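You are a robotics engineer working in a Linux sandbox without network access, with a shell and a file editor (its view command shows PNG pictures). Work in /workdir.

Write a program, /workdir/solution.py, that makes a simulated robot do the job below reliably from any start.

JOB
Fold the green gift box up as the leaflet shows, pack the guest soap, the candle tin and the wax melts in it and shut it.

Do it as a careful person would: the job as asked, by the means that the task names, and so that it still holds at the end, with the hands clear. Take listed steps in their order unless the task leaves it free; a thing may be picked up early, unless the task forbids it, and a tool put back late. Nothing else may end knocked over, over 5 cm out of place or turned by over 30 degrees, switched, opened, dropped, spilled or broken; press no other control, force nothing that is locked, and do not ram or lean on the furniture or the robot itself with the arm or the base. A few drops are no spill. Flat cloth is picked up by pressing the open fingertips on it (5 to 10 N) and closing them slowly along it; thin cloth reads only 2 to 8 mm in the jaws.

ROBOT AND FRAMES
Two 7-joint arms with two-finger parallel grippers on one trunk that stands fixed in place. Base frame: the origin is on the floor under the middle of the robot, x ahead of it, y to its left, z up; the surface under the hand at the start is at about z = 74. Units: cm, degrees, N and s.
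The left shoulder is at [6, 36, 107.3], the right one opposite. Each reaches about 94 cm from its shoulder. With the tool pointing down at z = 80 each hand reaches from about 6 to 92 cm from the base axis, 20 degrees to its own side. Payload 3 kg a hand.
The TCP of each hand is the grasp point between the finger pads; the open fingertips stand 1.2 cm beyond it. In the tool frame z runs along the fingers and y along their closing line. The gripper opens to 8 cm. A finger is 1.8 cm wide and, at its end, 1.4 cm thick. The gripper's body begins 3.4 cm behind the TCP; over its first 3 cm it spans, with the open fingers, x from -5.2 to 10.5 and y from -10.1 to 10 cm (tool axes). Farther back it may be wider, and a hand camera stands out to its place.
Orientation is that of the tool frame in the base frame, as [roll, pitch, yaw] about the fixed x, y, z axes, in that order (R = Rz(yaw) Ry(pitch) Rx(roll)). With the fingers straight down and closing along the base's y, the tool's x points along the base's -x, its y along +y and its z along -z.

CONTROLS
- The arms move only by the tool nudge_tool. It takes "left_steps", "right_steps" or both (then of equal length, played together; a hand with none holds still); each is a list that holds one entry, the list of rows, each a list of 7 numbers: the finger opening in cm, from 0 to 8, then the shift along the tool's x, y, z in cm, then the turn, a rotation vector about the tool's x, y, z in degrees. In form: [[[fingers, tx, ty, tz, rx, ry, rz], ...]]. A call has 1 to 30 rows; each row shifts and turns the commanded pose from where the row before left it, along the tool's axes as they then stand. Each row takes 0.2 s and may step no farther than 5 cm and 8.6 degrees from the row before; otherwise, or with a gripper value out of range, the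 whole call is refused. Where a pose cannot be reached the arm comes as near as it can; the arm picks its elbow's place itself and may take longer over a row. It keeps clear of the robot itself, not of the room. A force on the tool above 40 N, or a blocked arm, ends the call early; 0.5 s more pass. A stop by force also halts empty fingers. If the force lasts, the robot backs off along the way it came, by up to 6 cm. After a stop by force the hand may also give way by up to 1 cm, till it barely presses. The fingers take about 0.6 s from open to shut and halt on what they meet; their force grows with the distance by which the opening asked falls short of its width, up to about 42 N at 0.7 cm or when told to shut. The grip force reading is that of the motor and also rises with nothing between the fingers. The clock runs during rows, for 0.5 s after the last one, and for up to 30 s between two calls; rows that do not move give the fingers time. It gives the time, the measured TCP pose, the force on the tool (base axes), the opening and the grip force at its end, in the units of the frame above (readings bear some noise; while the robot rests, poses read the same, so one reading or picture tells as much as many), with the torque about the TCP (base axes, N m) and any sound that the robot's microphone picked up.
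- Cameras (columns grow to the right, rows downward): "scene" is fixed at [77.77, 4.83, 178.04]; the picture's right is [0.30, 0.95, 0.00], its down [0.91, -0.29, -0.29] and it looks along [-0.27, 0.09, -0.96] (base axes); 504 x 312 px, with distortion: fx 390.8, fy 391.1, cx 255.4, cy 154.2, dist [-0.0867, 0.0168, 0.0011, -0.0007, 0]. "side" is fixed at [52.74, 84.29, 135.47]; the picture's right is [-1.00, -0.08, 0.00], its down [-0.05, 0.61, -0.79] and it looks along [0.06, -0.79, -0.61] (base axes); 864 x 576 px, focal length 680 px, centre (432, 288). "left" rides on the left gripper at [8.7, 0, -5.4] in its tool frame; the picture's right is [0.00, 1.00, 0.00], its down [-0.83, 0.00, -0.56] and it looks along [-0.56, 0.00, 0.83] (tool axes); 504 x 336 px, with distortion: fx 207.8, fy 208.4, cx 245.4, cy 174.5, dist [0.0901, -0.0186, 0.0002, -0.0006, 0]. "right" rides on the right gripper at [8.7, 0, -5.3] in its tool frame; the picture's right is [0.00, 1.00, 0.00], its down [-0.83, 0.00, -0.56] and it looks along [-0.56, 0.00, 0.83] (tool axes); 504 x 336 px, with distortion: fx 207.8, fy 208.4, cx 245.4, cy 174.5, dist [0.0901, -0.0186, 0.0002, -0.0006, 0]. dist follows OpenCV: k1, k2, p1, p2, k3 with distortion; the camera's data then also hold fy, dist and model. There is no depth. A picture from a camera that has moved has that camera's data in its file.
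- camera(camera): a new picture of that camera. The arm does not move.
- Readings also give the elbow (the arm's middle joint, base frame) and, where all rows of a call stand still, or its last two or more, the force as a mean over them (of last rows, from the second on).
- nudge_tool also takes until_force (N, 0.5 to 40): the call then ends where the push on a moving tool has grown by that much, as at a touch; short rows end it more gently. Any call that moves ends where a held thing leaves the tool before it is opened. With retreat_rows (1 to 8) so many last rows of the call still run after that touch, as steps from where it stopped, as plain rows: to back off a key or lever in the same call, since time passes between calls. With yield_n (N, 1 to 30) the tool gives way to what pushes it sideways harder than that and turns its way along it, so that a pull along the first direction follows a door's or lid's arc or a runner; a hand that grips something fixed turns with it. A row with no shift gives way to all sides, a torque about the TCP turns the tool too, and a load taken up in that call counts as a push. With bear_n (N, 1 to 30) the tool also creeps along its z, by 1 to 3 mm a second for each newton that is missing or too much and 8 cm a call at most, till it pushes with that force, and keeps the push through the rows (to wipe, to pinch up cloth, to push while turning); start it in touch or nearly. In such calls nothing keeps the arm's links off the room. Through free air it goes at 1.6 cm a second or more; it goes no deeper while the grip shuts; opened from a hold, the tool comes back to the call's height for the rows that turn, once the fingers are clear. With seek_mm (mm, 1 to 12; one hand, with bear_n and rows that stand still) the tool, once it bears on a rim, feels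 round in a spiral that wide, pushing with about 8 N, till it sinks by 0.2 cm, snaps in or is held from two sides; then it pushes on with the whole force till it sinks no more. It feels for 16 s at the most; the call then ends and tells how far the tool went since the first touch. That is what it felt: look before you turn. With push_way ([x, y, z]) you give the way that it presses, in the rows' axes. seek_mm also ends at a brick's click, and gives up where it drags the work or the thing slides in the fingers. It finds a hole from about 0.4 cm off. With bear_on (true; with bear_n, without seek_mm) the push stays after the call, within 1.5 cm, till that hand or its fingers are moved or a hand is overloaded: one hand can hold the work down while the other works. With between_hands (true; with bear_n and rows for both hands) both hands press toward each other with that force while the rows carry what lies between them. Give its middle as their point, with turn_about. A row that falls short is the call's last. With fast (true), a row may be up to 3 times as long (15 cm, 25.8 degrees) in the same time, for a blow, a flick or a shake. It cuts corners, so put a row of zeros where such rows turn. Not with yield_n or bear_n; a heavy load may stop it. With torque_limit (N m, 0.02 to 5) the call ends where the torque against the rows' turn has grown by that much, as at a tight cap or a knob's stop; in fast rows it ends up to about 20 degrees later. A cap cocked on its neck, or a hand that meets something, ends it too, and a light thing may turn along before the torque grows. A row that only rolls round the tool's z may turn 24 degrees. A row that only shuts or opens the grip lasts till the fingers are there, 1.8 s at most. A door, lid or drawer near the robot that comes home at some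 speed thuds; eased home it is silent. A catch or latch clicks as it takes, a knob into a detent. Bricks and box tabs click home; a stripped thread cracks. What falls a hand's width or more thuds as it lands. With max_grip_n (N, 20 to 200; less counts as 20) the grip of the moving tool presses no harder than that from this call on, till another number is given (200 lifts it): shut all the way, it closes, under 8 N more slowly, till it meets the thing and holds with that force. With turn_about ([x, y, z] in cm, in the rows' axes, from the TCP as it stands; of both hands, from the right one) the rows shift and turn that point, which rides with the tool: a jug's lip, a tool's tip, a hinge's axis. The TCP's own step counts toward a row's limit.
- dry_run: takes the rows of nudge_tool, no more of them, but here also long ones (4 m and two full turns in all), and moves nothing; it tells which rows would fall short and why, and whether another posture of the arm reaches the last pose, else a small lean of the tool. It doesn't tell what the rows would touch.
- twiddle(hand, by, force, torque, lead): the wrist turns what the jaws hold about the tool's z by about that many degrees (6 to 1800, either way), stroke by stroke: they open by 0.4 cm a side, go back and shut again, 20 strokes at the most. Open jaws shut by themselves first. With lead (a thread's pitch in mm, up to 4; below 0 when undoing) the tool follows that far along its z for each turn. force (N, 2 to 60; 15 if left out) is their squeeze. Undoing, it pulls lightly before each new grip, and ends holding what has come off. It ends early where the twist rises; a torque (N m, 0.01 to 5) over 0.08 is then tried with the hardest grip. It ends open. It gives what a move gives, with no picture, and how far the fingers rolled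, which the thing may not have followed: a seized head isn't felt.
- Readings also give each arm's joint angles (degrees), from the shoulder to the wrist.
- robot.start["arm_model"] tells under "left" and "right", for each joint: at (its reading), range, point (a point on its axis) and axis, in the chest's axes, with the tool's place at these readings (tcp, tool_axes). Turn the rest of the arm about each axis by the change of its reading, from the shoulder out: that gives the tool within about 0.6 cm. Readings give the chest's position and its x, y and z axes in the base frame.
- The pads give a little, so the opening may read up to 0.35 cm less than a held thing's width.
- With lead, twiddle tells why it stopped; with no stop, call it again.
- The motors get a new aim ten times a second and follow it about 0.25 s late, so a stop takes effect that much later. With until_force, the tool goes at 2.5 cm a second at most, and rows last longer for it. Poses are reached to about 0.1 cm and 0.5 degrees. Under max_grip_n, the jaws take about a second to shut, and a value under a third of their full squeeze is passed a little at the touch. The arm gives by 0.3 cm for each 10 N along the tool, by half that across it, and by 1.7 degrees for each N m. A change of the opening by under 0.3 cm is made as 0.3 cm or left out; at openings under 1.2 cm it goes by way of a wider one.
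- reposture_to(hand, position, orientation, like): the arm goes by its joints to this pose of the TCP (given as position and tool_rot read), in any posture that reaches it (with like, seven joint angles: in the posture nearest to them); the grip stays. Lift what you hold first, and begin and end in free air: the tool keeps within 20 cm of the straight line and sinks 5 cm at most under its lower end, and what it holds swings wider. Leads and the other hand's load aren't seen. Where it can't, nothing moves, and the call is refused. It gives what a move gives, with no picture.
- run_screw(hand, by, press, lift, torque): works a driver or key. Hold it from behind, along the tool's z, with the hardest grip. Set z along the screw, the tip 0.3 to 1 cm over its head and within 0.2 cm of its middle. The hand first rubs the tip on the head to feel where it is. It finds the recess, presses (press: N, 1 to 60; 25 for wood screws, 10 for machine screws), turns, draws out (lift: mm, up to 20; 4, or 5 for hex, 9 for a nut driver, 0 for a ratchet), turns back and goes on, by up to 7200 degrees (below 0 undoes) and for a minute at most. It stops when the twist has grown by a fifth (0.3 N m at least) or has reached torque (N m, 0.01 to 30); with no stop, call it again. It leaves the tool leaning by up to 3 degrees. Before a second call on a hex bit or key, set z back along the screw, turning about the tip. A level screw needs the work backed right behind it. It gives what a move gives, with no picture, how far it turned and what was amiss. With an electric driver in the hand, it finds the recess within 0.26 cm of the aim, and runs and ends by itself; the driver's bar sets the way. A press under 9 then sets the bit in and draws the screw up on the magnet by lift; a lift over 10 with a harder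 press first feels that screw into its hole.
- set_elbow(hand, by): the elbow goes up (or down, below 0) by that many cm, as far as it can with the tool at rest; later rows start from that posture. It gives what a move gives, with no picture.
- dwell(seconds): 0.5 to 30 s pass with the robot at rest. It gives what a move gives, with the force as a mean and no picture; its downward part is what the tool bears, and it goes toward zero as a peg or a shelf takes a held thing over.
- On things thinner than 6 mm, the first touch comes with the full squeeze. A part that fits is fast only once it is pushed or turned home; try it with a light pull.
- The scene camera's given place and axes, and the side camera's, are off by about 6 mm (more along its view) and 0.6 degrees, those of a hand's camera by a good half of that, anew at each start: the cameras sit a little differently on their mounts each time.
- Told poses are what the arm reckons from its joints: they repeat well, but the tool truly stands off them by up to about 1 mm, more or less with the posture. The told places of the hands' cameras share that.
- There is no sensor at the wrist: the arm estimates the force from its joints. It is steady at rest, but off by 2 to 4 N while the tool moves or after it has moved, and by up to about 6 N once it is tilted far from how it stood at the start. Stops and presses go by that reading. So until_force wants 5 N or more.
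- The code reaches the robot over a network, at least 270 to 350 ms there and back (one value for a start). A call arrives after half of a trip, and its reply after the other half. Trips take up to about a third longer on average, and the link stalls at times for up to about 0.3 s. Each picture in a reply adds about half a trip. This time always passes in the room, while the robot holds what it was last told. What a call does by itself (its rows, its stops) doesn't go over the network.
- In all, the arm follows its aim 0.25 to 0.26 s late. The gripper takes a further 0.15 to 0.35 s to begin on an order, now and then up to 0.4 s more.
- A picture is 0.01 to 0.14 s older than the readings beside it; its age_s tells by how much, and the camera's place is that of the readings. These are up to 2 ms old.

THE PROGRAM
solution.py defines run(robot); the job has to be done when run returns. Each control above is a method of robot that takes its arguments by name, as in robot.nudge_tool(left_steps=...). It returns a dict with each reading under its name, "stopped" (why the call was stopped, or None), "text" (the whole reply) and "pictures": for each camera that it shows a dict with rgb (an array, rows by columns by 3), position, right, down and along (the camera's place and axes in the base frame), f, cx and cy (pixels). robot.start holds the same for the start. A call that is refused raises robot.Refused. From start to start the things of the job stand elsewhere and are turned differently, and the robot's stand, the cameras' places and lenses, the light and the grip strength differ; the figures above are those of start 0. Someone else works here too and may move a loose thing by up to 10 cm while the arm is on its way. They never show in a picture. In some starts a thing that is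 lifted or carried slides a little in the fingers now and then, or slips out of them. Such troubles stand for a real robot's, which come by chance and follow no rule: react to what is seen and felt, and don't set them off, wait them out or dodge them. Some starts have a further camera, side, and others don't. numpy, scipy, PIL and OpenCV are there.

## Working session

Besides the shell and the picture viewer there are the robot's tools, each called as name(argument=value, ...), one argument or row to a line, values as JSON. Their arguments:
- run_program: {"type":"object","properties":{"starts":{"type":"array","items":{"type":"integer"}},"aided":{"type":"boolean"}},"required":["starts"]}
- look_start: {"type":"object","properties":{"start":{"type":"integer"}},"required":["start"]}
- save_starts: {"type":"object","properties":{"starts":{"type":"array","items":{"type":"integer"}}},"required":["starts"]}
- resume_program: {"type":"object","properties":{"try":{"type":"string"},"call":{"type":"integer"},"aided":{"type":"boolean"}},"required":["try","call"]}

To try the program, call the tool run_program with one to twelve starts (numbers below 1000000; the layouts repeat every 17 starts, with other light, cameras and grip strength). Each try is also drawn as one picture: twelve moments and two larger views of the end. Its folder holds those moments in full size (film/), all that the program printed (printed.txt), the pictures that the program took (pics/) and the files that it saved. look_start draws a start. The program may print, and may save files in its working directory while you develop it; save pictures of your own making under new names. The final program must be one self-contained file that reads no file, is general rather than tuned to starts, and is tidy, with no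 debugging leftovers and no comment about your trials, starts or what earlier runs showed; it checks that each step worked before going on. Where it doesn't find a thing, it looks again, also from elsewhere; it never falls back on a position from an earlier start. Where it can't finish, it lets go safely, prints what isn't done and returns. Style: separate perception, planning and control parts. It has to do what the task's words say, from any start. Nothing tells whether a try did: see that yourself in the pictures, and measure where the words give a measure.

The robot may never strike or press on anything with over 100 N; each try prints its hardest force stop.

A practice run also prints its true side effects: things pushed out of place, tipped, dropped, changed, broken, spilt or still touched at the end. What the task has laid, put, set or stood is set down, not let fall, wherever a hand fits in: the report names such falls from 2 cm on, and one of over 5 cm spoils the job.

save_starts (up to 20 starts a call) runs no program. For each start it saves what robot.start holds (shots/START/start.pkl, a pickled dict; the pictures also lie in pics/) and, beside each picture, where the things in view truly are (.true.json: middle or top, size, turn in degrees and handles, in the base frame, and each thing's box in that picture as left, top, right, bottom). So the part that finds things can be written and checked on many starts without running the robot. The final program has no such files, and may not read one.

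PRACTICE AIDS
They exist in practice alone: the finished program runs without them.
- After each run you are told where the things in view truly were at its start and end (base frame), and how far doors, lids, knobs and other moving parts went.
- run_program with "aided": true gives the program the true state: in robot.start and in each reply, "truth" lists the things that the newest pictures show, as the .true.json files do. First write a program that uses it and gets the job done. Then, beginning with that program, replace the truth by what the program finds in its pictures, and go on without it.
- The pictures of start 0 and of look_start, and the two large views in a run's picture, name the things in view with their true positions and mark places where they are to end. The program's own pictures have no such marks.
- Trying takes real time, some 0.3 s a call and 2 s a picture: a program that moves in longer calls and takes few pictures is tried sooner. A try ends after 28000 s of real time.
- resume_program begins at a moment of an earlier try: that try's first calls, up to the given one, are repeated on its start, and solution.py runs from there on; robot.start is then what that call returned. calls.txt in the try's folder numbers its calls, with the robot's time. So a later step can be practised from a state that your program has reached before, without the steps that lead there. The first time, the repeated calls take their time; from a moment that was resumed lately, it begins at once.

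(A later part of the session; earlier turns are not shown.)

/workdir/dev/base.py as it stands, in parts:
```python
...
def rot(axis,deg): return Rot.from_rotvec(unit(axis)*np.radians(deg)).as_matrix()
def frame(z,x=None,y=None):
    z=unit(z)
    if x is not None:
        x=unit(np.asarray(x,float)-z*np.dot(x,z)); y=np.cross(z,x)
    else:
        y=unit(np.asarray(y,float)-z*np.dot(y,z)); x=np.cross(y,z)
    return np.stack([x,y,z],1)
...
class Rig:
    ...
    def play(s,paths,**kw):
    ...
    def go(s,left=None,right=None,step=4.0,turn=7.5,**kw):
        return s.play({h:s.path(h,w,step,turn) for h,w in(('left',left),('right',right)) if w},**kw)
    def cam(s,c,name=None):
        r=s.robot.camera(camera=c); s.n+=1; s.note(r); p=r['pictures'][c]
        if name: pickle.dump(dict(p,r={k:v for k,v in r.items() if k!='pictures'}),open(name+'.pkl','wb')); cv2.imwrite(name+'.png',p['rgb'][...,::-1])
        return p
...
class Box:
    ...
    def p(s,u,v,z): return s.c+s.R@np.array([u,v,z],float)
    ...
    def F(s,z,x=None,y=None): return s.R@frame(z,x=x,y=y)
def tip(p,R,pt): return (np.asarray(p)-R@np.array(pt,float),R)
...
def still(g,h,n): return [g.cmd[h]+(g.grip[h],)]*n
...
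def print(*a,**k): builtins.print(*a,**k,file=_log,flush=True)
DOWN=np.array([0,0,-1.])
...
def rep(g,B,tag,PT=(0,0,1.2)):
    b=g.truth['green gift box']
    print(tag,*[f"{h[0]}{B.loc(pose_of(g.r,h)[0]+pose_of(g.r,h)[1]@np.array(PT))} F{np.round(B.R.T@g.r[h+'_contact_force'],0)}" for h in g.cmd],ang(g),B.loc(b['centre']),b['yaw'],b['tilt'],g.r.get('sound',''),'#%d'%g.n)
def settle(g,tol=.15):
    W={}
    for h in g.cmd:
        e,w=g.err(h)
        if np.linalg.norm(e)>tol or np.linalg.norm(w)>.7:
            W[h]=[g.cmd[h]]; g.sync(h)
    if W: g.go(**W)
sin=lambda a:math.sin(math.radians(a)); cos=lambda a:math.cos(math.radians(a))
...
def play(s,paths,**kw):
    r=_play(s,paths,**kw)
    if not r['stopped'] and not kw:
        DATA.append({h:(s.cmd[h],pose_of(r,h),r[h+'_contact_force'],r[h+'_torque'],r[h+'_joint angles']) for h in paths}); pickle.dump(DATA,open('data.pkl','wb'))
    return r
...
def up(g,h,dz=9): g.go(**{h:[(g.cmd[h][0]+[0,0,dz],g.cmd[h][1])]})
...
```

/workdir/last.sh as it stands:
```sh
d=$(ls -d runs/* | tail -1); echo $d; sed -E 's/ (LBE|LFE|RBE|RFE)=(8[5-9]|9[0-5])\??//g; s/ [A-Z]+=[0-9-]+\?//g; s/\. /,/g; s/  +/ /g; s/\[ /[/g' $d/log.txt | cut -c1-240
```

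```bash
cd /workdir && for r in 051 053 043; do echo == $r; sed -E 's/ (LBE|LFE|RBE|RFE)=(8[5-9]|9[0-5])\??//g; s/\. /,/g; s/  +/ /g; s/\[ /[/g' runs/${r}_start6/log.txt | cut -c1-250 | tail -28; tail -2 runs/${r}_start6/calls.txt; done; sed -n '/^def tabs/,/^def [a-z]*(/p' runs/043_start6/solution.py; sed -n '/^def run/,$p' runs/043_start6/solution.py; sed -n '/^def run/,$p' runs/053_start6/solution.py
```

```text
== 051
sq l[-0.15 30.05 0.21] F[-1,17, 5.] r[-0.14 -15.1 0.23] F[2,-19, 5.] LLW=96 LS=75 RLW=103 RS=85 [-0.11 -0.09 0.2 ] 7.0 0 #6
sq 30.1 l[-0.18 30.05 0.21] F[-2,22, 6.] r[-0.17 -15.09 0.22] F[2,-23, 5.] LLW=96 LS=75 RLW=103 RS=85 [-0.1 0.01 0.2 ] 7.0 0 #7
11 30.1 [23,25.] l[-0.19 30.03 0.66] F[-1,22, 2.] r[-0.22 -14.94 0.85] F[1,-24, 5.] IW=7 LLW=96 LS=75 LF=11 RLW=103 RS=85 WT=6 [-0.2 0.02 0.2 ] 7.0 0 #8
22 30.4 [21,24.] l[-0.08 29.84 1.14] F[-1,21, 4.] r[-0.2 -14.63 1.5 ] F[-0,-22, 10.] IW=14 LLW=96 LS=75 LF=23 RLW=103 RS=85 WT=12 [-0.1 0.01 0.2 ] 7.0 0 #9
33 30.8 [22,21.] l[-0.08 29.49 1.62] F[0,21, 8.] r[-0.17 -14.11 2.04] F[3,-18, 12.] IW=26 LLW=96 LS=75 LF=35 RLW=103 RS=85 WT=14 [-0.1 0.01 0.2 ] 7.0 0 #10
44 30.9 [20,22.] l[-0.08 29.01 1.97] F[-2,17,11.] r[-0.2 -13.46 2.45] F[2,-16, 16.] IW=42 LLW=96 LS=75 LF=47 RLW=103 RS=85 WT=11 [-0.1 0.01 0.2 ] 7.0 0 #11
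rel l[0.02 31.01 8.09] F[0,2,0.] r[0.06 -15.99 7.93] F[-1, 1,-1.] IW=17 LLW=96 LS=75 LF=20 RLW=103 RS=85 [-0.17 0.22 0.2 ] 7.0 0 #12
held l[0.01 9.02 0.34] F[-5, 3,19.] r[0.18 -16.24 7.95] F[-1, 0,-1.] IW=17 LLW=96? LS=75 LF=20? RLW=103? RS=85 [0, 0, 0.1] 7.0 0 #16
up l[0.02 6.01 0.34] F[-3, 2,20.] r[-0.01 -8.81 7.49] F[-0,-1,-1.] FW=82 IW=25 LLW=96? LS=75 LF=20? RLW=103? RS=85 WT=5 [0.11 0.09 0.1 ] 7.0 0 #18
rel l[0.02 6.01 0.34] F[-4, 3,21.] r[0.02 -15.13 7.54] F[0,-0, 0.] FW=41 IW=19 LLW=96? LS=75 LF=20? RLW=103? RS=85 WT=2 [0.11 0.09 0.1 ] 7.0 0 #19
held l[0.04 8.76 5.06] F[-2,-1,14.] r[-0.1 -12.37 8.66] F[-0,-0, 0.] FW=39 IW=19 LLW=96? LS=84 LF=20? RLW=103? RS=87 WT=1 [-0.37 0.25 0.1 ] 7.0 0 #24
rolled l[0.1 8.66 5, ] F[-1,-1,15.] r[0.04 -6.88 2.99] F[1,2,4.] FW=87 IW=77 LLW=96? LS=85 LF=20? RLW=103? RS=87 WT=53 [-0.46 0.36 0.1 ] 7.0 0 #26
pre l[0.6 8.34 4.97] F[-0,-1,16.] r[0.06 -7.05 1.04] F[-8,-3,26.] FW=89 IW=92 LLW=96? LS=86 LF=20? RLW=103? RS=87 WT=53 [0, 0, 0.1] 7.0 0 #28
 3.58 4.8
lift l[0.59 8.37 5.01] F[-1,-1,15.] r[0.04 -7.04 1.06] F[-5,-4,20.] FW=88 IW=91 LLW=96? LS=86 LF=20? RLW=103? RS=87 WT=53 [0, 0, 0.1] 7.0 0 #29
 3.62 5.3
shut l[0.58 8.36 4.93] F[-1,-0,14.] r[0.05 -8.15 1, ] F[-3, 3,16.] FW=90 IW=120 LBE=96 LLW=96? LS=88 LF=20? RLW=103? RS=88 WT=60 [0.01 0.1 0.1 ] 7.0 0 #30
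 0.9 34.9
press l[0.57 8.36 4.9 ] F[-1,-2,15.] r[0.09 -8.03 0.9 ] F[-7,-3,28.] FW=90 IW=107 LBE=96 LLW=96? LS=88 LF=20? RLW=103? RS=88 WT=69 [0.01 0.1 0.1 ] 7.0 0 #32
 1.31 0.4
open l[0.49 8.35 4.91] F[-2,-0,15.] r[-0.03 -8.27 0.91] F[-4, 1,18.] FW=87 IW=64 LBE=96 LLW=96? LS=87 LF=20? RLW=103? RS=89 WT=72 [0.01 0.1 0.1 ] 7.0 0 #34
165 l[-0.1 26.06 1.22] F[1,1,5.] r[-0.01 -8.63 0.9 ] F[-0,-2, 7.] FW=90 IW=109 LLW=96 LS=88 LF=162 RLW=103 RS=89 WT=71 [0.06 -0.31 0.2 ] 7.0 0 #42
pressed l[-0.06 25.99 0.72] F[-1,-1,15.] r[-0.02 -8.6 0.9 ] F[0,-1, 7.] FW=90 IW=109 LLW=96 LS=88 LF=172 RLW=103 RS=89 WT=71 [0.06 -0.31 0.1 ] 7.0 0 #43
rel l[-0.08 31.39 8.48] F[-1, 1, 1.] r[-0.05 -8.55 0.92] F[1,-1, 7.] FW=90 IW=109 LLW=96 LS=88 LF=99 RLW=103 RS=89 WT=71 [0.17 -0.22 0.1 ] 7.0 0 #45
125 318.0 s nudge_tool
126 318.3 s camera
== 053
5 l[0.6 8.49 4.54] F[1,-0,15.] r[0.26 -12.61 8.64] F[-0,-0, 0.] FW=39 IW=19 LS=86 RS=92 WT=1 [-0.3 0.04 0.1 ] 7.0 0 #4
5.02 0.6
over l[3.55 8.43 4.59] F[1,-1,14.] r[0.06 -6.27 6.37] F[-1,-5, 2.] FW=90 IW=40 LS=86 RS=92 WT=36 [0, 0, 0.1] 7.0 0 #6
 5.25 0.1
(-6.5, 5.7, 8, 4) l[2.89 8.44 4.57] F[1,-0,14.] r[0.06 -6.39 5.94] F[-0, 1, 6.] FW=88 IW=43 LS=86 RS=92 WT=46 [0, 0, 0.1] 7.0 0 #7
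 4.0 1.1
(-6.6, 5, 4, 2.8) l[2.29 8.45 4.56] F[1,-0,14.] r[0.06 -6.47 5.24] F[0,1,5.] FW=85 IW=42 LS=86 RS=92 WT=64 [0, 0, 0.1] 7.0 0 #8
 2.82 0.6
(-6.6, 4.3, 0, 2.3) l[2.04 8.45 4.55] F[1,-0,14.] r[0.07 -6.63 4.68] F[-2,-3, 9.] FW=87 IW=51 LS=87 RS=92 WT=71 [0, 0, 0.1] 7.0 0 #9
 2.4 3.0
(-6.3, 3.9, 0, 2.6) l[2.21 8.45 4.57] F[1,-0,14.] r[0.12 -6.28 4.2 ] F[2,-1, 8.] FW=88 IW=51 LS=88 RS=92 WT=76 [0, 0, 0.1] 7.0 0 #10
 2.72 1.9
(-5.4, 3.0, 0, 3.5) l[2.66 8.46 4.58] F[1,-0,14.] r[0.04 -5.34 3.13] F[1,-0, 5.] FW=89 IW=54 LS=88 RS=92 WT=79 [0, 0, 0.1] 7.0 0 #11
 3.49 0.8
(-5.6, 1.8, 0, 3.3) l[2.55 8.47 4.58] F[1, 0,14.] r[0.04 -5.53 1.94] F[1,-1, 6.] FW=89 IW=65 LS=88 RS=92 WT=81 [-0.1 0.01 0.1 ] 7.0 0 #12
 3.23 2.0
(-6.4, 1.4, 0, 2.4) l[2.11 8.46 4.56] F[1, 0,14.] r[0.05 -6.28 1.48] F[0,3,5.] FW=90 IW=76 LS=89 RS=92 WT=86 [-0.07 0.21 0.1 ] 7.0 0 #13
 2.21 1.1
(-7.2, 1.4, 0, 1.6) l[1.68 8.44 4.55] F[0,-0,14.] r[0.04 -7.1 1.42] F[2,5,3.] FW=89 IW=88 LS=88 RS=92 WT=79 [0, 0, 0.1] 7.0 0 #14
 1.79 11.9
(-7.87, 1.4, 0, 0) l[0.86 8.43 4.54] F[-0, 0,14.] r[0.05 -8.26 1.44] F[0,3,3.] FW=90 IW=110 LS=88 RS=92 WT=70 [0, 0, 0.1] 7.0 0 #15
 0.93 35.7
loose l[1.51 8.46 4.54] F[-1,-0,14.] r[0.05 -7.46 1.35] F[1, 2,-0.] FW=90 IW=109 LS=88 RS=92 WT=70 [0, 0, 0.2] 7.0 0 #16
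 1.31 0.1
bear l[1.52 8.46 4.52] F[-1, 1,15.] r[0.04 -7.43 0.89] F[-6,-3,19.] FW=90 IW=106 LS=88 RS=92 WT=72 [0, 0, 0.1] 7.0 0 #17
 1.34 0.6
open l[4.88 8.44 4.61] F[-2, 1,15.] r[0.06 -4.34 2.55] F[0,1,0.] FW=90 IW=106 LS=88 RS=92 WT=72 [0, 0, 0.1] 7.0 0 #20
 7.94 0.0
123 281.5 s nudge_tool
124 283.4 s nudge_tool
== 043
 3.58 5.8
lift l[0.16 8.79 5.01] F[1, 2,15.] r[-0.13 -7.2 1.29] F[1, 3,-0.] BW=1 FW=87 IW=75 LBE=81 LS=89 RS=88 WT=72 [-0.03 -0.09 0.3 ] 19.0 1 #6
 3.49 1.5
3 l[0.13 8.74 5.02] F[1, 0,14.] r[-0.09 -7.6 1.34] F[0,1,1.] BW=1 FW=88 IW=84 LBE=80 LS=89 RBE=84 RS=88 WT=72 [-0.07 -0.19 0.3 ] 19.0 1 #7
 2.88 1.1
2.4 l[0.13 8.72 5.03] F[1,-0,14.] r[-0.11 -7.78 1.33] F[-0, 3, 0.] BW=1 FW=88 IW=87 LBE=81 LS=90 RS=88 WT=74 [-0.07 -0.19 0.2 ] 19.0 1 #8
 2.5 1.1
1.8 l[0.12 8.71 5.02] F[1,-0,14.] r[-0.1 -8.08 1.32] F[2,3,1.] BW=1 FW=89 IW=93 LBE=80 LS=90 RBE=84 RS=88 WT=75 [-0.07 -0.19 0.2 ] 19.0 1 #9
 1.82 0.9
STOP stopped in row 3 (right hand): the held thing left the tool; the commanded pose is now the measured one
1.3 l[0.12 8.7 4.97] F[1, 0,15.] r[-0.04 -8.34 1.34] F[0,-4, 1.] FW=90 IW=106 LBE=78 LS=90 RBE=83 RS=89 WT=73 [-0.1 -0.28 0.2 ] 19.0 0 #11
 1.38 2.2
0 l[0.12 8.73 4.97] F[0, 1,16.] r[0.01 -8.44 1.38] F[0,-3, 1.] FW=90 IW=106 LBE=80 LS=91 RBE=84 RS=89 WT=74 [-0.07 -0.19 0.2 ] 19.0 0 #12
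 0.93 34.2
loosen l[0.12 8.68 4.96] F[0, 0,16.] r[0.07 -8.22 1.41] F[1,-3, 0.] FW=90 IW=106 LBE=80 LS=91 RBE=84 RS=89 WT=73 [-0.07 -0.19 0.2 ] 19.0 0 #13
 1.38 1.2
(0.9, 10) l[0.13 8.69 4.96] F[0, 1,16.] r[0.18 -8.23 0.87] F[-2,-3, 5.] FW=90 IW=105 LBE=80 LS=91 RBE=84 RS=89 WT=74 [-0.07 -0.19 0.1 ] 19.0 0 #14
 1.38 2.3
(0.8, 18) l[0.12 8.69 4.96] F[1, 1,15.] r[0.25 -8.22 0.79] F[-6,-4,13.] FW=90 IW=99 LBE=80 LS=91 RBE=84 RS=89 WT=80 [-0.07 -0.19 0.1 ] 19.0 0 #15
 1.44 3.6
 SOUND heard: click, click
 extra {'heard': 'click, click'}
(0.7, 25) l[0.12 8.71 4.97] F[1, 1,15.] r[0.3 -8.19 0.78] F[-11, -4, 20.] FW=90 IW=99 LBE=80 LS=91 RBE=84 RS=89 WT=80 [-0.03 -0.09 0.1 ] 19.0 0 #16
 1.44 3.7
(0.6, 28) l[0.12 8.71 4.97] F[1, 1,15.] r[0.32 -8.18 0.78] F[-12, -3, 24.] FW=90 IW=98 LBE=80 LS=91 RBE=84 RS=89 WT=81 [-0.03 -0.09 0.1 ] 19.0 0 #17
 1.44 3.0
open l[0.11 8.67 4.97] F[-1, 0,14.] r[0.05 -8.25 1.31] F[0,2,0.] FW=90 IW=98 LBE=80 LS=91 RS=89 WT=82 [-0.07 -0.19 0.1 ] 19.0 0 #18
open l[0.11 8.67 4.97] F[-1, 0,14.] r[0.03 -8.26 1.32] F[0,2,0.] FW=90 IW=98 LBE=80 LS=91 RS=89 WT=82 [-0.07 -0.19 0.1 ] 19.0 0 #19
144 298.5 s nudge_tool
145 300.2 s nudge_tool
def run(robot):
    g=Rig(robot); B=Box(g); h='right'
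    def P(v,z,L,G,pt,u=0):
        R=B.F([0,sin(L),-cos(L)],x=[-1,0,0]); return tip(B.p(u,v,z),R,pt)+(G,)
    def Q(z,G,V=0): return P(-8.83,z-V*.03,0,G,[0,-G/2,1.2],V*.012)
    def rp(t): rep(g,B,t); print('     ',g.r['right_grip_width'],g.r['right_grip_force'])
    g.go(right=[Q(2,4),Q(1.2,3.6)],step=.5); rp('')
    for z,V in ((.9,10),(.8,18),(.7,25),(.6,28)):
        r=g.go(right=[Q(z,3.6,V)],step=.15); rp((z,V))
    g.go(right=[Q(1.4,3.6)],step=.3); rp('lift')
    for G in (3,2.4,1.8,1.3,0):
        r=g.go(right=[Q(1.4,G) if G else Q(1.4,.96)[:2]+(0,)]*2,step=.15); rp(G)
    g.go(right=[Q(1.4,1.3)]*3); rp('loosen')
    for z,V in ((.9,10),(.8,18),(.7,25),(.6,28)):
        r=g.go(right=[Q(z,1.3,V)],step=.15); rp((z,V))
    g.go(right=[Q(1.3,1.3),P(-8.3,1.3,0,4,[0,0,1.2])]); rep(g,B,'open');  g.go(right=[P(-8.3,1.3,0,8,[0,0,1.2])]*2); rep(g,B,'open')
def run(robot):
    g=Rig(robot); B=Box(g); h='right'
    def P(v,z,L,G=5.3):
        R=B.F([0,sin(L),-cos(L)],x=[-1,0,0]); return tip(B.p(0,v,z),R,[0,max(G,.96)/2,1.2])+(G,)
    def rp(t): rep(g,B,t,[0,g.grip[h]/2,1.2]); print('     ',g.r['right_grip_width'],g.r['right_grip_force'])
    for G in (6.5,6,5.5,5):
        g.play({'left':[g.cmd['left']+(G,)]*4},bear_n=15,push_way=(g.cmd['left'][1].T@DOWN).tolist(),bear_on=True); rep(g,B,G); print(g.r['left_grip_width'],g.r['left_grip_force'])
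    B=Box(g)
    g.go(right=[P(-17,12,12),P(-17.5,7.2,12)]); settle(g)
    g.go(right=[P(*w) for w in ((-10,7.5,12),(-8,7.6,12),(-6.6,7.2,12),(-6.2,6.3,12))],step=.6); rp('over')
    for w in ((-6.5,5.7,8,4),(-6.6,5,4,2.8),(-6.6,4.3,0,2.3),(-6.3,3.9,0,2.6),(-5.4,3.0,0,3.5),(-5.6,1.8,0,3.3),(-6.4,1.4,0,2.4),(-7.2,1.4,0,1.6),(-7.87,1.4,0,0)):
        g.go(right=[P(*w)]*2,step=.4); rp(w)
    g.go(right=[P(-7.5,1.4,0,1.3)]*3); rp('loose')
    r=g.play({h:still(g,h,6)},bear_n=20); rp('bear')
    g.go(right=[P(-7.5,2.5,0,1.3)]); settle(g); g.go(right=[P(-4.3,2.5,0,8)]*3); rp('open')
```

View /workdir/runs/051_start6/s3.png

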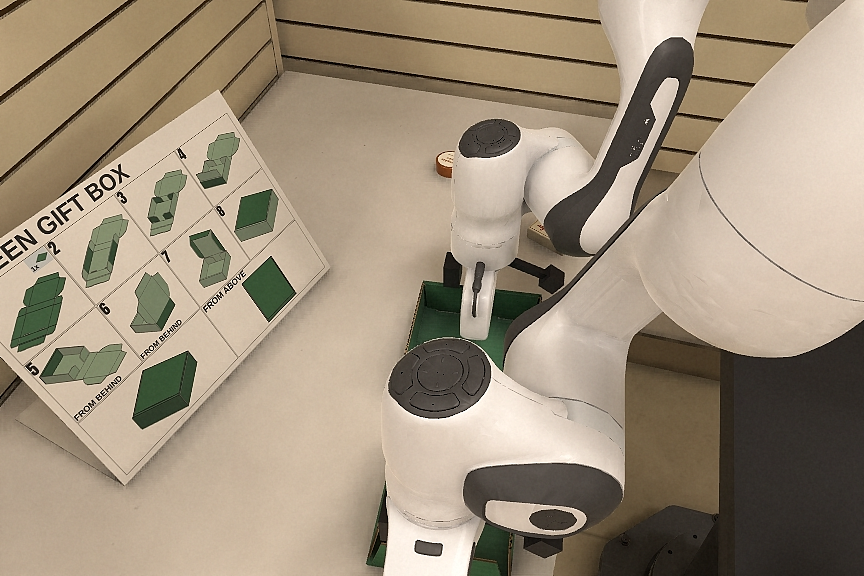

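```bash
cd /workdir && cat > dev/e5.py <<'E'
def run(robot):
    g=Rig(robot); B=Box(g); h='right'; R=B.F(DOWN,x=[-1,0,0])
    def Q(z,G,v=-8.25): return tip(B.p(0,v,z),R,[0,0,1.2])+(G,)
    g.go(right=[Q(1.4,1.4)]*4); settle(g); rep(g,B,'loose')
    for n in (20,28):
        r=g.play({h:still(g,h,8)},bear_n=n); rep(g,B,'bear')
        if 'click' in r.get('heard',''): break
    g.go(right=[Q(1.6,1.4)]); settle(g); g.go(right=[Q(1.6,3.0)]*3); rep(g,B,'free'); g.go(right=[Q(1.2,3)]+[Q(1.2,0,-8.33)]*4); rep(g,B,'pinch')
    B=Box(g)
    def K(a,G,t,dz=0):
        M=rot([1,0,0],a); p=np.array([0,8.65,.15])+M@np.array([0,21.31-2.2*sin(9),2.2+dz])
        return tip(B.p(*p),B.R@rot([1,0,0],t)@frame(DOWN,x=[-1,0,0]),[0,0,1.2])+(G,)
    g.go(left=[K(0,3,9,5),K(0,3,9)],step=1); settle(g); g.go(left=[K(0,0,9)]*4); rep(g,B,'flap')
    for a0 in (0,25):
        g.go(left=[K(a,0,9+a*.45) for a in range(a0+5,a0+26,5)],step=1.5); rep(g,B,a0+25)
    g.cam('side','s1')
    g.go(left=[K(a,0,9+a*.45) for a in range(45,24,-5)],step=1.5); rep(g,B,'back')
    g.go(left=[K(25,4,20)]*3+[K(25,4,20,7)]); rep(g,B,'rel'); g.cam('side','s2')
E
cat dev/base.py dev/sk.py dev/e5.py > solution.py
```

```text
(no output)
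```

resume_program(
  try="051_start6",
  call=126,
  aided=true,
)

```text
start 6: the program ran to its end; ended at 351 s after 17 calls; force stops 0; side effects: gift set front is still touched; gift set inner is still touched; gift set roll is still touched; picture: runs/056_start6/film.png
truly, at the start (base frame, cm): green gift box middle [58.0, -5.0, 74.1], turned -2.0 degrees; guest soap middle [44.0, -22.3, 75.1], turned -26.0 degrees; green gift box inside top [58.0, -4.8, 74.3], turned -2.0 degrees; candle tin middle [64.4, -35.8, 75.1], turned -15.0 degrees; wax melts middle [46.7, -32.6, 75.0], turned 111.0 degrees; green gift box back wall middle [58.5, 6.2, 74.1], turned to -0.0 degrees (shut 90.0, open 0.0); green gift box right back ear middle [69.1, 5.7, 74.1], turned to 0.0 degrees (shut 90.0, open 0.0); green gift box right side middle [68.7, -5.4, 74.1], turned to -0.0 degrees (shut 90.0, open 0.0); green gift box lid middle [58.9, 16.8, 74.1], turned to 0.0 degrees (shut 90.0, open 0.0); green gift box left back ear middle [47.8, 6.6, 74.1], turned to 0.0 degrees (shut 90.0, open 0.0); green gift box right lid wing middle [68.6, 16.7, 74.1], turned to 0.0 degrees (shut 90.0, open 0.0); green gift box left side middle [47.4, -4.5, 74.1], turned to -0.0 degrees (shut 90.0, open 0.0); green gift box left lid wing middle [49.3, 17.6, 74.1], turned to 0.0 degrees (shut 90.0, open 0.0); green gift box front wall middle [57.5, -16.2, 74.1], turned to -0.0 degrees (shut 90.0, open 0.0); gift box leaflet middle [89.5, 11.9, 87.3], turned -103.0 degrees; green gift box right front ear middle [68.2, -16.7, 74.1], turned to -0.0 degrees (shut 90.0, open 0.0)
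truly, at the end (base frame, cm): green gift box middle [50.4, 4.8, 74.2], turned 7.0 degrees; green gift box inside top [50.4, 5.0, 74.3], turned 7.0 degrees; candle tin middle [64.4, -35.8, 75.1], turned -15.0 degrees; wax melts middle [46.7, -32.6, 75.0], turned 111.0 degrees; green gift box front wall middle [51.5, -3.8, 76.7], turned to 90.2 degrees (shut 90.0, open 0.0); green gift box inner wall middle [51.4, -3.2, 77.0], turned to 113.1 degrees (shut 90.0, open 0.0); green gift box wall top middle [51.4, -3.5, 79.3], turned to 66.9 degrees (shut 90.0, open 0.0); green gift box left front ear middle [46.2, -4.1, 76.8], turned to 89.7 degrees (shut 90.0, open 0.0); green gift box right front ear middle [56.7, -2.8, 76.8], turned to 89.7 degrees (shut 90.0, open 0.0); green gift box left side middle [42.2, 3.8, 76.7], turned to 88.2 degrees (shut 90.0, open 0.0); green gift box right side middle [58.6, 5.8, 76.7], turned to 88.2 degrees (shut 90.0, open 0.0); green gift box lid flap middle [46.8, 33.6, 80.6], turned to 84.0 degrees (shut 90.0, open 0.0); green gift box right lid wing middle [55.0, 26.9, 78.2], turned to 103.1 degrees (shut 90.0, open 0.0); green gift box left lid wing middle [40.3, 25.0, 78.3], turned to 95.4 degrees (shut 90.0, open 0.0); green gift box lid middle [47.8, 26.2, 76.4], turned to 15.6 degrees (shut 90.0, open 0.0); green gift box left back ear middle [44.0, 12.4, 76.8], turned to 90.4 degrees (shut 90.0, open 0.0)
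truly, parts that move: green gift box back wall turns from 90 (shut) to 0 (open) degrees: -0 at the start, -0 to -0 on the way, 0 at the end; green gift box right back ear turns from 90 (shut) to 0 (open) degrees: 0 at the start, 0 to 93.8 on the way, 89.1 at the end; green gift box right side turns from 90 (shut) to 0 (open) degrees: -0 at the start, -0 to 89 on the way, 88.2 at the end; green gift box lid turns from 90 (shut) to 0 (open) degrees: 0 at the start, 0 to 46 on the way, 15.6 at the end; green gift box left back ear turns from 90 (shut) to 0 (open) degrees: 0 at the start, 0 to 96.1 on the way, 90.4 at the end; green gift box right lid wing turns from 90 (shut) to 0 (open) degrees: 0 at the start, 0 to 103.2 on the way, 103.1 at the end; green gift box left side turns from 90 (shut) to 0 (open) degrees: -0 at the start, -0 to 88.4 on the way, 88.2 at the end; green gift box left lid wing turns from 90 (shut) to 0 (open) degrees: 0 at the start, 0 to 95.5 on the way, 95.4 at the end
```

```bash
cd /workdir && sh last.sh
```

```text
runs/056_start6
loose l[-0.23 31.63 8.47] F[-0, 1, 1.] r[-0.05 -8.24 1.44] F[0,1,1.] FW=90 IW=108 LLW=96 LS=88 LF=99 RLW=103 RS=89 WT=65 [0.07 -0.21 0.3 ] 7.0 1 #2
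bear l[-0.25 31.62 8.49] F[-0, 1, 1.] r[0.09 -8.21 0.89] F[-5,-0,20.] FW=89 IW=102 LLW=96 LS=88 LF=99 RLW=103 RS=88 WT=71 [0.19 -0.12 0.2 ] 7.0 0 #3
bear l[-0.27 31.63 8.51] F[-0, 1, 1.] r[0.1 -8.2 0.89] F[-8,-2,30.] FW=89 IW=102 LLW=96 LS=88 LF=99 RLW=103 RS=88 WT=71 [0.19 -0.12 0.2 ] 7.0 0 #4
free l[-0.23 31.62 8.47] F[-1, 1, 1.] r[-0.22 -8.32 1.12] F[0,1,0.] FW=88 IW=97 LLW=96 LS=88 LF=99 RLW=103 RS=88 WT=57 [-0.12 -0.99 0.2 ] 7.0 0 #7
pinch l[-0.23 31.62 8.48] F[-1, 0, 1.] r[-0.1 -8.42 0.94] F[2,2,3.] FW=90 IW=113 LLW=95 LS=88 LF=99 RLW=103 RS=88 WT=67 [-0.01 -0.1 0.2 ] 7.0 0 #8
flap l[0.01 29.63 2.3 ] F[-0, 3, 2.] r[-0.04 -8.26 1.01] F[-1,-0, 0.] FW=90 IW=113 LLW=95 LS=88 LF=99 RLW=103 RS=88 WT=67 [0, 0, 0.2] 7.0 0 #11
25 l[0.03 26.85 11.03] F[-1, 8, 1.] r[-0.02 -8.42 0.96] F[-2,-4, 0.] FW=90 IW=113 LLW=95 LS=88 L=18 LF=83 RLW=103 RS=88 WT=67 [-0.01 -0.1 0.2 ] 7.0 0 #12
50 l[0.03 20.4 17.54] F[-0, 4,-1.] r[-0.05 -8.2 1, ] F[-1,-0, 0.] FW=90 IW=113 LLW=95 LS=88 L=46 LF=61 RLW=103 RS=88 WT=67 [0.01 0.1 0.2 ] 7.0 0 #13
back l[0.04 26.7 11.05] F[-1, 3, 0.] r[-0.06 -8.23 1.02] F[-0,-1, 0.] FW=90 IW=113 LLW=95 LS=88 L=31 LF=78 RLW=103 RS=88 WT=67 [0, 0, 0.2] 7.0 0 #15
rel l[-0.02 23.67 17.34] F[-1, 1, 0.] r[-0.05 -8.19 1, ] F[-1, 1,-0.] FW=90 IW=113 LLW=95 LS=88 L=16 LF=84 RLW=103 RS=88 WT=67 [0.01 0.1 0.2 ] 7.0 0 #16
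```

View /workdir/runs/056_start6/film.png

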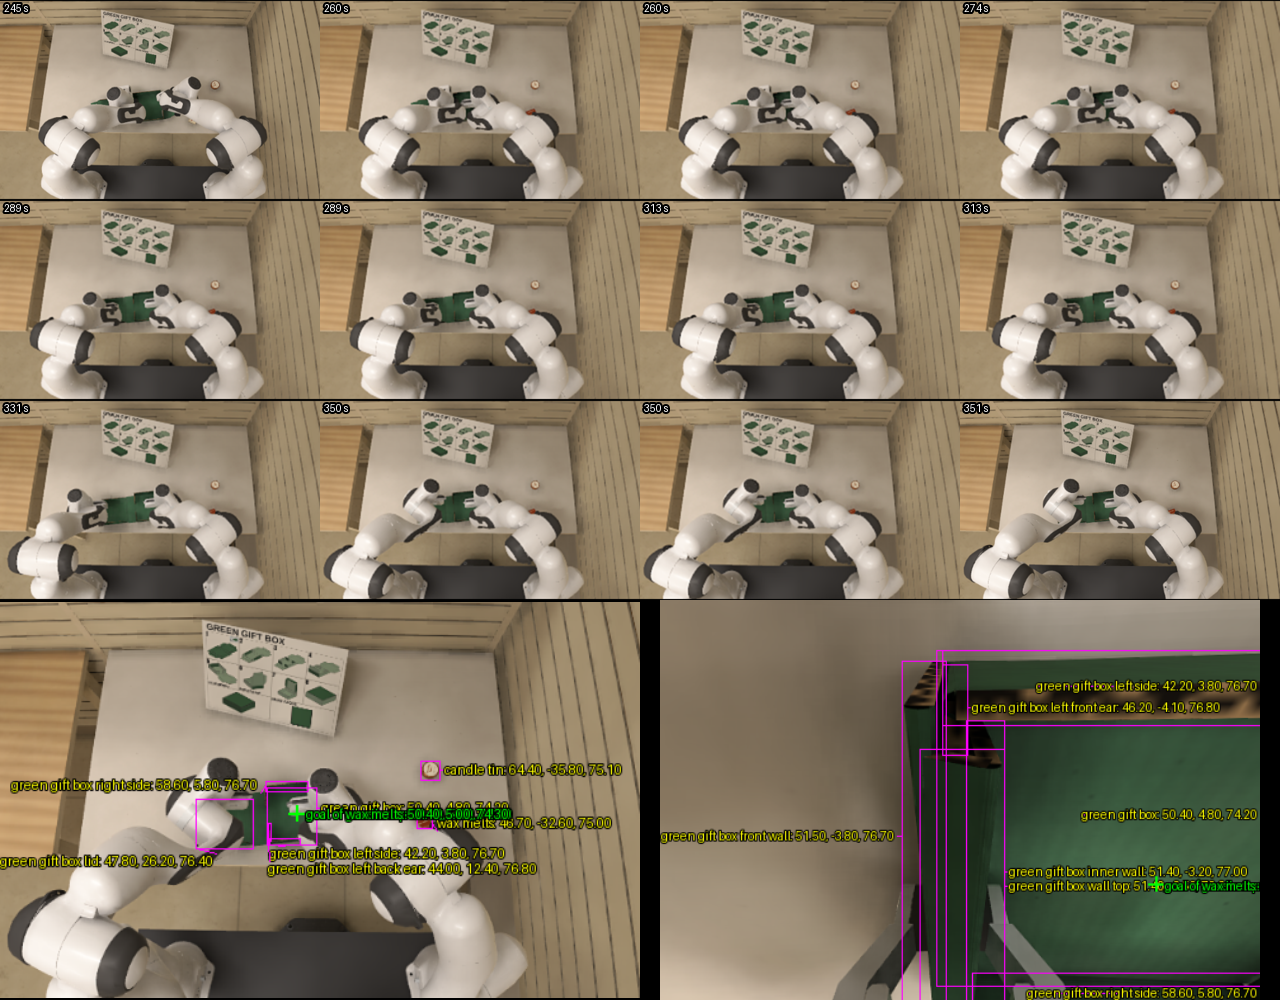

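```bash
cd /workdir && cat runs/056_start6/printed.txt | head; tail -20 runs/056_start6/calls.txt; grep -n "def run" -A22 runs/051_start6/solution.py
```

```text
124 313.0 s dwell
125 318.0 s nudge_tool
126 318.3 s camera
127 320.6 s nudge_tool
128 321.8 s nudge_tool
129 324.2 s nudge_tool
130 326.7 s nudge_tool
131 327.7 s nudge_tool
132 328.8 s nudge_tool
133 331.0 s nudge_tool
134 333.6 s nudge_tool
135 336.1 s nudge_tool
136 337.1 s nudge_tool
137 339.1 s nudge_tool
138 342.0 s nudge_tool
139 344.8 s nudge_tool
140 345.1 s camera
141 348.2 s nudge_tool
142 350.0 s nudge_tool
143 350.3 s camera
329:def run(robot):
330-    g=Rig(robot); B=Box(g); up(g,'left',10)
331-    E=[Edge(g,B,'left',(0,29.96),(0,1),(-1,0),4.14),Edge(g,B,'right',(0,-14.1),(0,-1),(-1,0),5.0,k=1.2)]
332-    scoop(g,B,E,24); g.cam('side','s1')
333-    if g.truth['inner wall']['now']<8: return
334-    front(g); tabs(g); g.cam('side','s2')
335-    B=Box(g); g.go(right=[tip(B.p(0,-8.35,1.4),g.cmd['right'][1],[0,0,1.2])+(.6,)]*4); up(g,'left',6)
336-    bend(g,B,Edge(g,B,'left',(0,29.96),(0,1),(-1,0),4.14),165,16,14,20); g.cam('side','s3')
```

```bash
cd /workdir && cat > dev/e5.py <<'E'
def chain(bw,l,lf,t):
    e=lambda a:np.array([0,cos(a),sin(a)])
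    return np.array([0,8.65,.15])+5*e(bw)+16.31*e(bw+l)+t*e(bw+l+lf)
def click(g,B):
    h='right'; R=B.F(DOWN,x=[-1,0,0])
    def Q(z,G,v=-8.3): return tip(B.p(0,v,z),R,[0,0,1.2])+(G,)
    g.go(right=[Q(1.5,1.6)]*4); settle(g); g.go(right=[Q(1.5,1.0)]*4);  rep(g,B,'loose'); print(g.r['right_grip_width'],g.r['right_grip_force'])
    for n in (20,30):
        r=g.play({h:still(g,h,8)},bear_n=n); rep(g,B,'bear'); print(g.r['right_grip_width'],g.r['right_grip_force'])
        if 'click' in r.get('heard',''): break
    g.go(right=[Q(1.5,1.0)]); settle(g); g.go(right=[Q(1.5,3.0)]*3); rep(g,B,'free'); g.go(right=[Q(1.2,3)]+[Q(1.2,0)]*4); rep(g,B,'pinch')
def lift(g,B):
    def K(a,G,dz=0):
        l=0; lf=99-14*min(1,a/35)
        return tip(B.p(*chain(a,l,lf,2.1+dz)),B.R@rot([1,0,0],a+l+lf-90)@frame(DOWN,x=[-1,0,0]),[0,0,1.2])+(G,)
    g.go(left=[K(0,3,5),K(0,3)],step=1); settle(g); g.go(left=[K(0,0)]*4); rep(g,B,'flap'); print(g.r['left_grip_width'],g.r['left_grip_force'])
    for a0 in (0,20):
        g.go(left=[K(a,0) for a in range(a0+4,a0+21,4)],step=1.5); rep(g,B,a0+20)
    g.go(left=[K(a,0) for a in range(36,17,-4)],step=1.5); rep(g,B,'back')
    g.go(left=[K(20,4)]*3+[K(20,4,7)]); rep(g,B,'rel')
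def S(B,v,z,L=32):
    R=B.F([0,-sin(L),-cos(L)],x=[0,1,0]); return tip(B.p(0,v,z),R,[-.9,0,1.2])+(8,)
def raise_(g,B):
    g.go(left=[S(B,33,15),S(B,33,5)]); settle(g); g.go(left=[S(B,31.5,2.6),S(B,28.5,2.6)],step=.7); rep(g,B,'under')
    def A(a): r=np.interp(a,[30,90],[20,17.5]); return S(B,8.65+r*cos(a),.15+r*sin(a))
    for a0 in (5,35,65):
        g.go(left=[A(a) for a in range(a0+5,a0+31,5)],step=1.5); rep(g,B,a0+30)
    g.go(left=[A(100)]); rep(g,B,100); g.cam('side','s1')
    g.go(left=[A(a) for a in range(95,39,-5)],step=2); rep(g,B,'rel')
def run(robot):
    g=Rig(robot); B=Box(g); click(g,B); B=Box(g); lift(g,B); B=Box(g); raise_(g,B)
    R=g.cmd['right'][1]; g.go(right=[g.cmd['right']+(4,)]*3); up(g,'right',9); g.go(right=[(B.p(0,-20,16),R,8)]); rep(g,B,'clear'); g.cam('side','s2')
E
cat dev/base.py dev/sk.py dev/e5.py > solution.py
```

```text
(no output)
```

resume_program(
  try="051_start6",
  call=126,
  aided=true,
)

```text
start 6: the program ran to its end; ended at 382 s after 28 calls; force stops 0; side effects: none; picture: runs/057_start6/film.png
truly, at the start (base frame, cm): green gift box middle [58.0, -5.0, 74.1], turned -2.0 degrees; guest soap middle [44.0, -22.3, 75.1], turned -26.0 degrees; green gift box inside top [58.0, -4.8, 74.3], turned -2.0 degrees; candle tin middle [64.4, -35.8, 75.1], turned -15.0 degrees; wax melts middle [46.7, -32.6, 75.0], turned 111.0 degrees; green gift box back wall middle [58.5, 6.2, 74.1], turned to -0.0 degrees (shut 90.0, open 0.0); green gift box right back ear middle [69.1, 5.7, 74.1], turned to 0.0 degrees (shut 90.0, open 0.0); green gift box right side middle [68.7, -5.4, 74.1], turned to -0.0 degrees (shut 90.0, open 0.0); green gift box lid middle [58.9, 16.8, 74.1], turned to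 0.0 degrees (shut 90.0, open 0.0); green gift box left back ear middle [47.8, 6.6, 74.1], turned to 0.0 degrees (shut 90.0, open 0.0); green gift box right lid wing middle [68.6, 16.7, 74.1], turned to 0.0 degrees (shut 90.0, open 0.0); green gift box left side middle [47.4, -4.5, 74.1], turned to -0.0 degrees (shut 90.0, open 0.0); green gift box left lid wing middle [49.3, 17.6, 74.1], turned to 0.0 degrees (shut 90.0, open 0.0); green gift box front wall middle [57.5, -16.2, 74.1], turned to -0.0 degrees (shut 90.0, open 0.0); gift box leaflet middle [89.5, 11.9, 87.3], turned -103.0 degrees; green gift box right front ear middle [68.2, -16.7, 74.1], turned to -0.0 degrees (shut 90.0, open 0.0)
truly, at the end (base frame, cm): green gift box middle [51.3, 0.8, 74.1], turned 7.0 degrees; guest soap middle [43.9, -22.3, 75.1], turned -25.0 degrees; green gift box inside top [51.3, 1.0, 74.3], turned 7.0 degrees; candle tin middle [64.4, -35.8, 75.1], turned -15.0 degrees; wax melts middle [46.7, -32.6, 75.0], turned 111.0 degrees; green gift box lid flap middle [47.8, 29.7, 78.6], turned to 103.5 degrees (shut 90.0, open 0.0); green gift box inner wall middle [52.4, -8.5, 79.6], turned to 69.1 degrees (shut 90.0, open 0.0); green gift box wall top middle [52.7, -10.9, 78.4], turned to 39.4 degrees (shut 90.0, open 0.0); green gift box lid middle [48.7, 22.4, 75.7], turned to -0.8 degrees (shut 90.0, open 0.0); green gift box left lid wing middle [41.2, 21.6, 77.7], turned to 95.4 degrees (shut 90.0, open 0.0); green gift box right lid wing middle [55.9, 23.4, 77.6], turned to 103.1 degrees (shut 90.0, open 0.0); green gift box front wall middle [52.5, -9.3, 76.1], turned to 51.8 degrees (shut 90.0, open 0.0); green gift box left front ear middle [46.5, -8.3, 77.2],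 turned to 86.7 degrees (shut 90.0, open 0.0); green gift box right front ear middle [57.6, -6.9, 76.8], turned to 88.0 degrees (shut 90.0, open 0.0); green gift box back wall middle [49.9, 11.9, 74.5], turned to 7.3 degrees (shut 90.0, open 0.0); green gift box left side middle [42.7, -0.2, 76.6], turned to 77.7 degrees (shut 90.0, open 0.0)
truly, parts that move: green gift box back wall turns from 90 (shut) to 0 (open) degrees: -0 at the start, -0 to 7.3 on the way, 7.3 at the end; green gift box right back ear turns from 90 (shut) to 0 (open) degrees: 0 at the start, 0 to 88.6 on the way, 88.6 at the end; green gift box right side turns from 90 (shut) to 0 (open) degrees: -0 at the start, -0 to 88.8 on the way, 87.7 at the end; green gift box lid turns from 90 (shut) to 0 (open) degrees: 0 at the start, -2.9 to 14.3 on the way, -0.8 at the end; green gift box left back ear turns from 90 (shut) to 0 (open) degrees: 0 at the start, 0 to 90.3 on the way, 90.2 at the end; green gift box right lid wing turns from 90 (shut) to 0 (open) degrees: 0 at the start, 0 to 103.2 on the way, 103.1 at the end; green gift box left side turns from 90 (shut) to 0 (open) degrees: -0 at the start, -0 to 88.4 on the way, 77.7 at the end; green gift box left lid wing turns from 90 (shut) to 0 (open) degrees: 0 at the start, 0 to 95.5 on the way, 95.4 at the end
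```

```bash
cd /workdir && sh last.sh
```

```text
runs/057_start6
loose l[-0.23 31.62 8.47] F[-1, 1, 1.] r[0.05 -8.3 1.53] F[1, 2,-0.] FW=90 IW=113 LLW=96 LS=88 LF=99 RLW=103 RS=89 WT=66 [0.19 -0.12 0.4 ] 7.0 1 #3
1.02 2.6
bear l[-0.26 31.62 8.5 ] F[-1, 1, 1.] r[0.11 -8.28 0.92] F[-4,-3,21.] FW=90 IW=109 LLW=96 LS=88 LF=99 RLW=103 RS=88 WT=69 [0.2 -0.02 0.2 ] 7.0 0 #4
1.02 3.0
bear l[-0.28 31.62 8.51] F[-1, 1, 1.] r[0.13 -8.27 0.92] F[-8,-4,32.] FW=90 IW=109 LLW=96 LS=88 LF=99 RLW=103 RS=88 WT=70 [0.2 -0.02 0.2 ] 7.0 0 #5
1.06 3.4
STOP stopped in row 1 (right hand): the held thing left the tool; the commanded pose is now the measured one
free l[-0.23 31.62 8.47] F[-1, 1, 1.] r[-0.04 -8.35 1.51] F[1, 1,-0.] FW=88 IW=96 LLW=96 LS=88 LF=99 RLW=103 RS=88 WT=57 [0.08 -1.02 0.1 ] 7.0 0 #9
pinch l[-0.22 31.62 8.47] F[-1, 1, 1.] r[-0.01 -8.35 1.15] F[-0, 0, 0.] FW=90 IW=116 LLW=96 LS=88 LF=99 RLW=103 RS=88 WT=64 [0.09 -0.11 0.3 ] 7.0 0 #10
flap l[0.01 29.65 2.25] F[1,2,1.] r[-0.1 -8.25 1.15] F[0, 0,-0.] FW=90 IW=116 LLW=96 LS=88 LF=100 RLW=103 RS=88 WT=63 [0, 0, 0.3] 7.0 0 #12
0.29 35.0
20 l[-0.04 28, 9.41] F[-0, 5,-1.] r[-0.07 -8.22 1.12] F[-0,-2, 0.] FW=90 IW=116 LLW=96 LS=88 L=10 LF=89 RLW=103 RS=88 WT=63 [0.01 0.1 0.3 ] 7.0 0 #13
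40 l[-0.04 23.81 15.54] F[-1, 4,-0.] r[-0.07 -8.22 1.11] F[-0,-1,-1.] FW=90 IW=117 LLW=96 LS=88 L=14 LF=82 RLW=103 RS=88 WT=63 [0.01 0.1 0.3 ] 7.0 0 #14
back l[0.05 27.95 9.35] F[0,4,0.] r[-0.06 -8.23 1.13] F[0,-1,-0.] FW=90 IW=117 LLW=96 LS=88 L=5 LF=90 RLW=103 RS=88 WT=62 [0.1 -0.01 0.2 ] 7.0 0 #15
rel l[0.01 25.44 15.95] F[-0, 2, 1.] r[-0.06 -8.2 1.11] F[1, 1,-0.] FW=90 IW=117 LLW=96 LS=88 L=-3 LF=90 RLW=103 RS=88 WT=62 [0.01 0.1 0.2 ] 7.0 0 #16
under l[-0.03 29.23 2.1 ] F[-1,-0, 1.] r[-0.07 -8.33 1.12] F[0,-1,-0.] FW=90 IW=118 LLW=96 LS=88 L=-3 LF=128 RLW=103 RS=88 WT=62 [0.09 -0.11 0.2 ] 7.0 0 #18
35 l[-0.03 25.65 10.94] F[-2,-1, 2.] r[-0.08 -8.3 1.12] F[0, 1,-1.] FW=90 IW=118 LLW=96 LS=88 L=-0 LF=104 RLW=103 RS=88 WT=62 [0, 0, 0.2] 7.0 0 #19
65 l[-0.03 17.22 16.4 ] F[-1, 0, 0.] r[-0.08 -8.3 1.13] F[-0, 1,-1.] FW=90 IW=118 LLW=96 LS=88 L=-0 LF=104 RLW=103 RS=88 WT=62 [0, 0, 0.2] 7.0 0 #20
95 l[0.08 7.85 17.04] F[-1, 1, 1.] r[-0.08 -8.3 1.12] F[0, 1,-1.] BW=7 FW=90 IW=118 LS=88 RLW=103 RS=88 WT=62 [0, 0, 0.2] 7.0 0 #21
100 l[0.01 6.34 16.82] F[-2,-0, 1.] r[-0.1 -8.26 1.13] F[1, 1,-1.] BW=7 FW=90 IW=118 LS=88 RLW=103 RS=88 WT=62 [0, 0, 0.2] 7.0 0 #22
rel l[-0, 24.43 12.17] F[1,0,1.] r[-0.08 -8.32 1.14] F[1, 1,-1.] FW=90 IW=118 LLW=96 LS=88 L=-1 LF=104 RLW=103 RS=88 WT=62 [0, 0, 0.2] 7.0 0 #24
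clear l[0.02 24.42 12.18] F[0,-0, 0.] r[-0.05 -20.06 14.86] F[1, 1,-1.] BW=7 FW=52 IW=69 LLW=95 LS=78 L=-1 LF=104 RLW=103 RS=88 WT=39 [0.31 -4.07 0.1 ] 7.0 0 #27
```

```bash
cd /workdir && python3 - <<'E'
s=open('dev/e5.py').read()
a=s.index('def click'); b=s.index('def S(')
s=s[:a]+'''def click(g,B):
    h='right'; R=B.F(DOWN,x=[-1,0,0])
    def Q(z,G,v=-8.3): return tip(B.p(0,v,z),R,[0,0,1.2])+(G,)
    def rp(t): rep(g,B,t); print('     ',g.r['right_grip_width'],g.r['right_grip_force'])
    g.go(right=[Q(1.5,1.6,-8.1)]*4); settle(g); rp('loose')
    for G,n in ((1.6,22),(1.25,22),(.9,22),(.5,22),(1.3,22),(1.3,30)):
        r=g.play({h:[g.cmd[h]+(G,)]*6},bear_n=n); rp((G,n))
        if 'click' in r.get('heard',''): break
    g.go(right=[Q(1.5,1.3)]); settle(g); g.go(right=[Q(1.5,3.0)]*3); rep(g,B,'free'); g.go(right=[Q(1.2,3)]+[Q(1.2,0)]*4); rep(g,B,'pinch')
    return 'click' in r.get('heard','')
def lift(g,B,top=60):
    def K(a,G,dz=0):
        M=rot([1,0,0],a); p=np.array([0,8.65,.15])+M@np.array([-7.6,14+dz*sin(25),2+dz*cos(25)])
        return tip(B.p(*p),B.R@M@frame([0,-sin(25),-cos(25)],x=[0,1,0]),[0,0,1.2])+(G,)
    g.go(left=[K(0,3,9),K(0,3,4)]); settle(g); g.go(left=[K(0,3)],step=1); g.go(left=[K(0,0)]*4,max_grip_n=20); rep(g,B,'wing'); print(g.r['left_grip_width'],g.r['left_grip_force'])
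    for a0 in (0,20,40):
        g.go(left=[K(a,0) for a in range(a0+4,a0+21,4)],step=1.5); rep(g,B,a0+20)
    g.go(left=[K(a,0) for a in range(56,23,-4)],step=1.5); rep(g,B,'back')
    g.go(left=[K(24,3)]*3+[K(24,3,8)],max_grip_n=200); rep(g,B,'rel')
'''+s[b:]
s=s.replace("click(g,B); B=Box(g); lift","assert click(g,B); B=Box(g); lift")
s=s.replace("g.go(left=[S(B,33,15),S(B,33,5)]); settle(g); g.go(left=[S(B,31.5,2.6),S(B,28.5,2.6)],step=.7)","g.go(left=[S(B,33,19),S(B,33,5)]); settle(g); g.go(left=[S(B,31.5,3),S(B,28.5,3)],step=.7)")
open('dev/e5.py','w').write(s)
E
cat dev/base.py dev/sk.py dev/e5.py > solution.py
```

```text
(no output)
```

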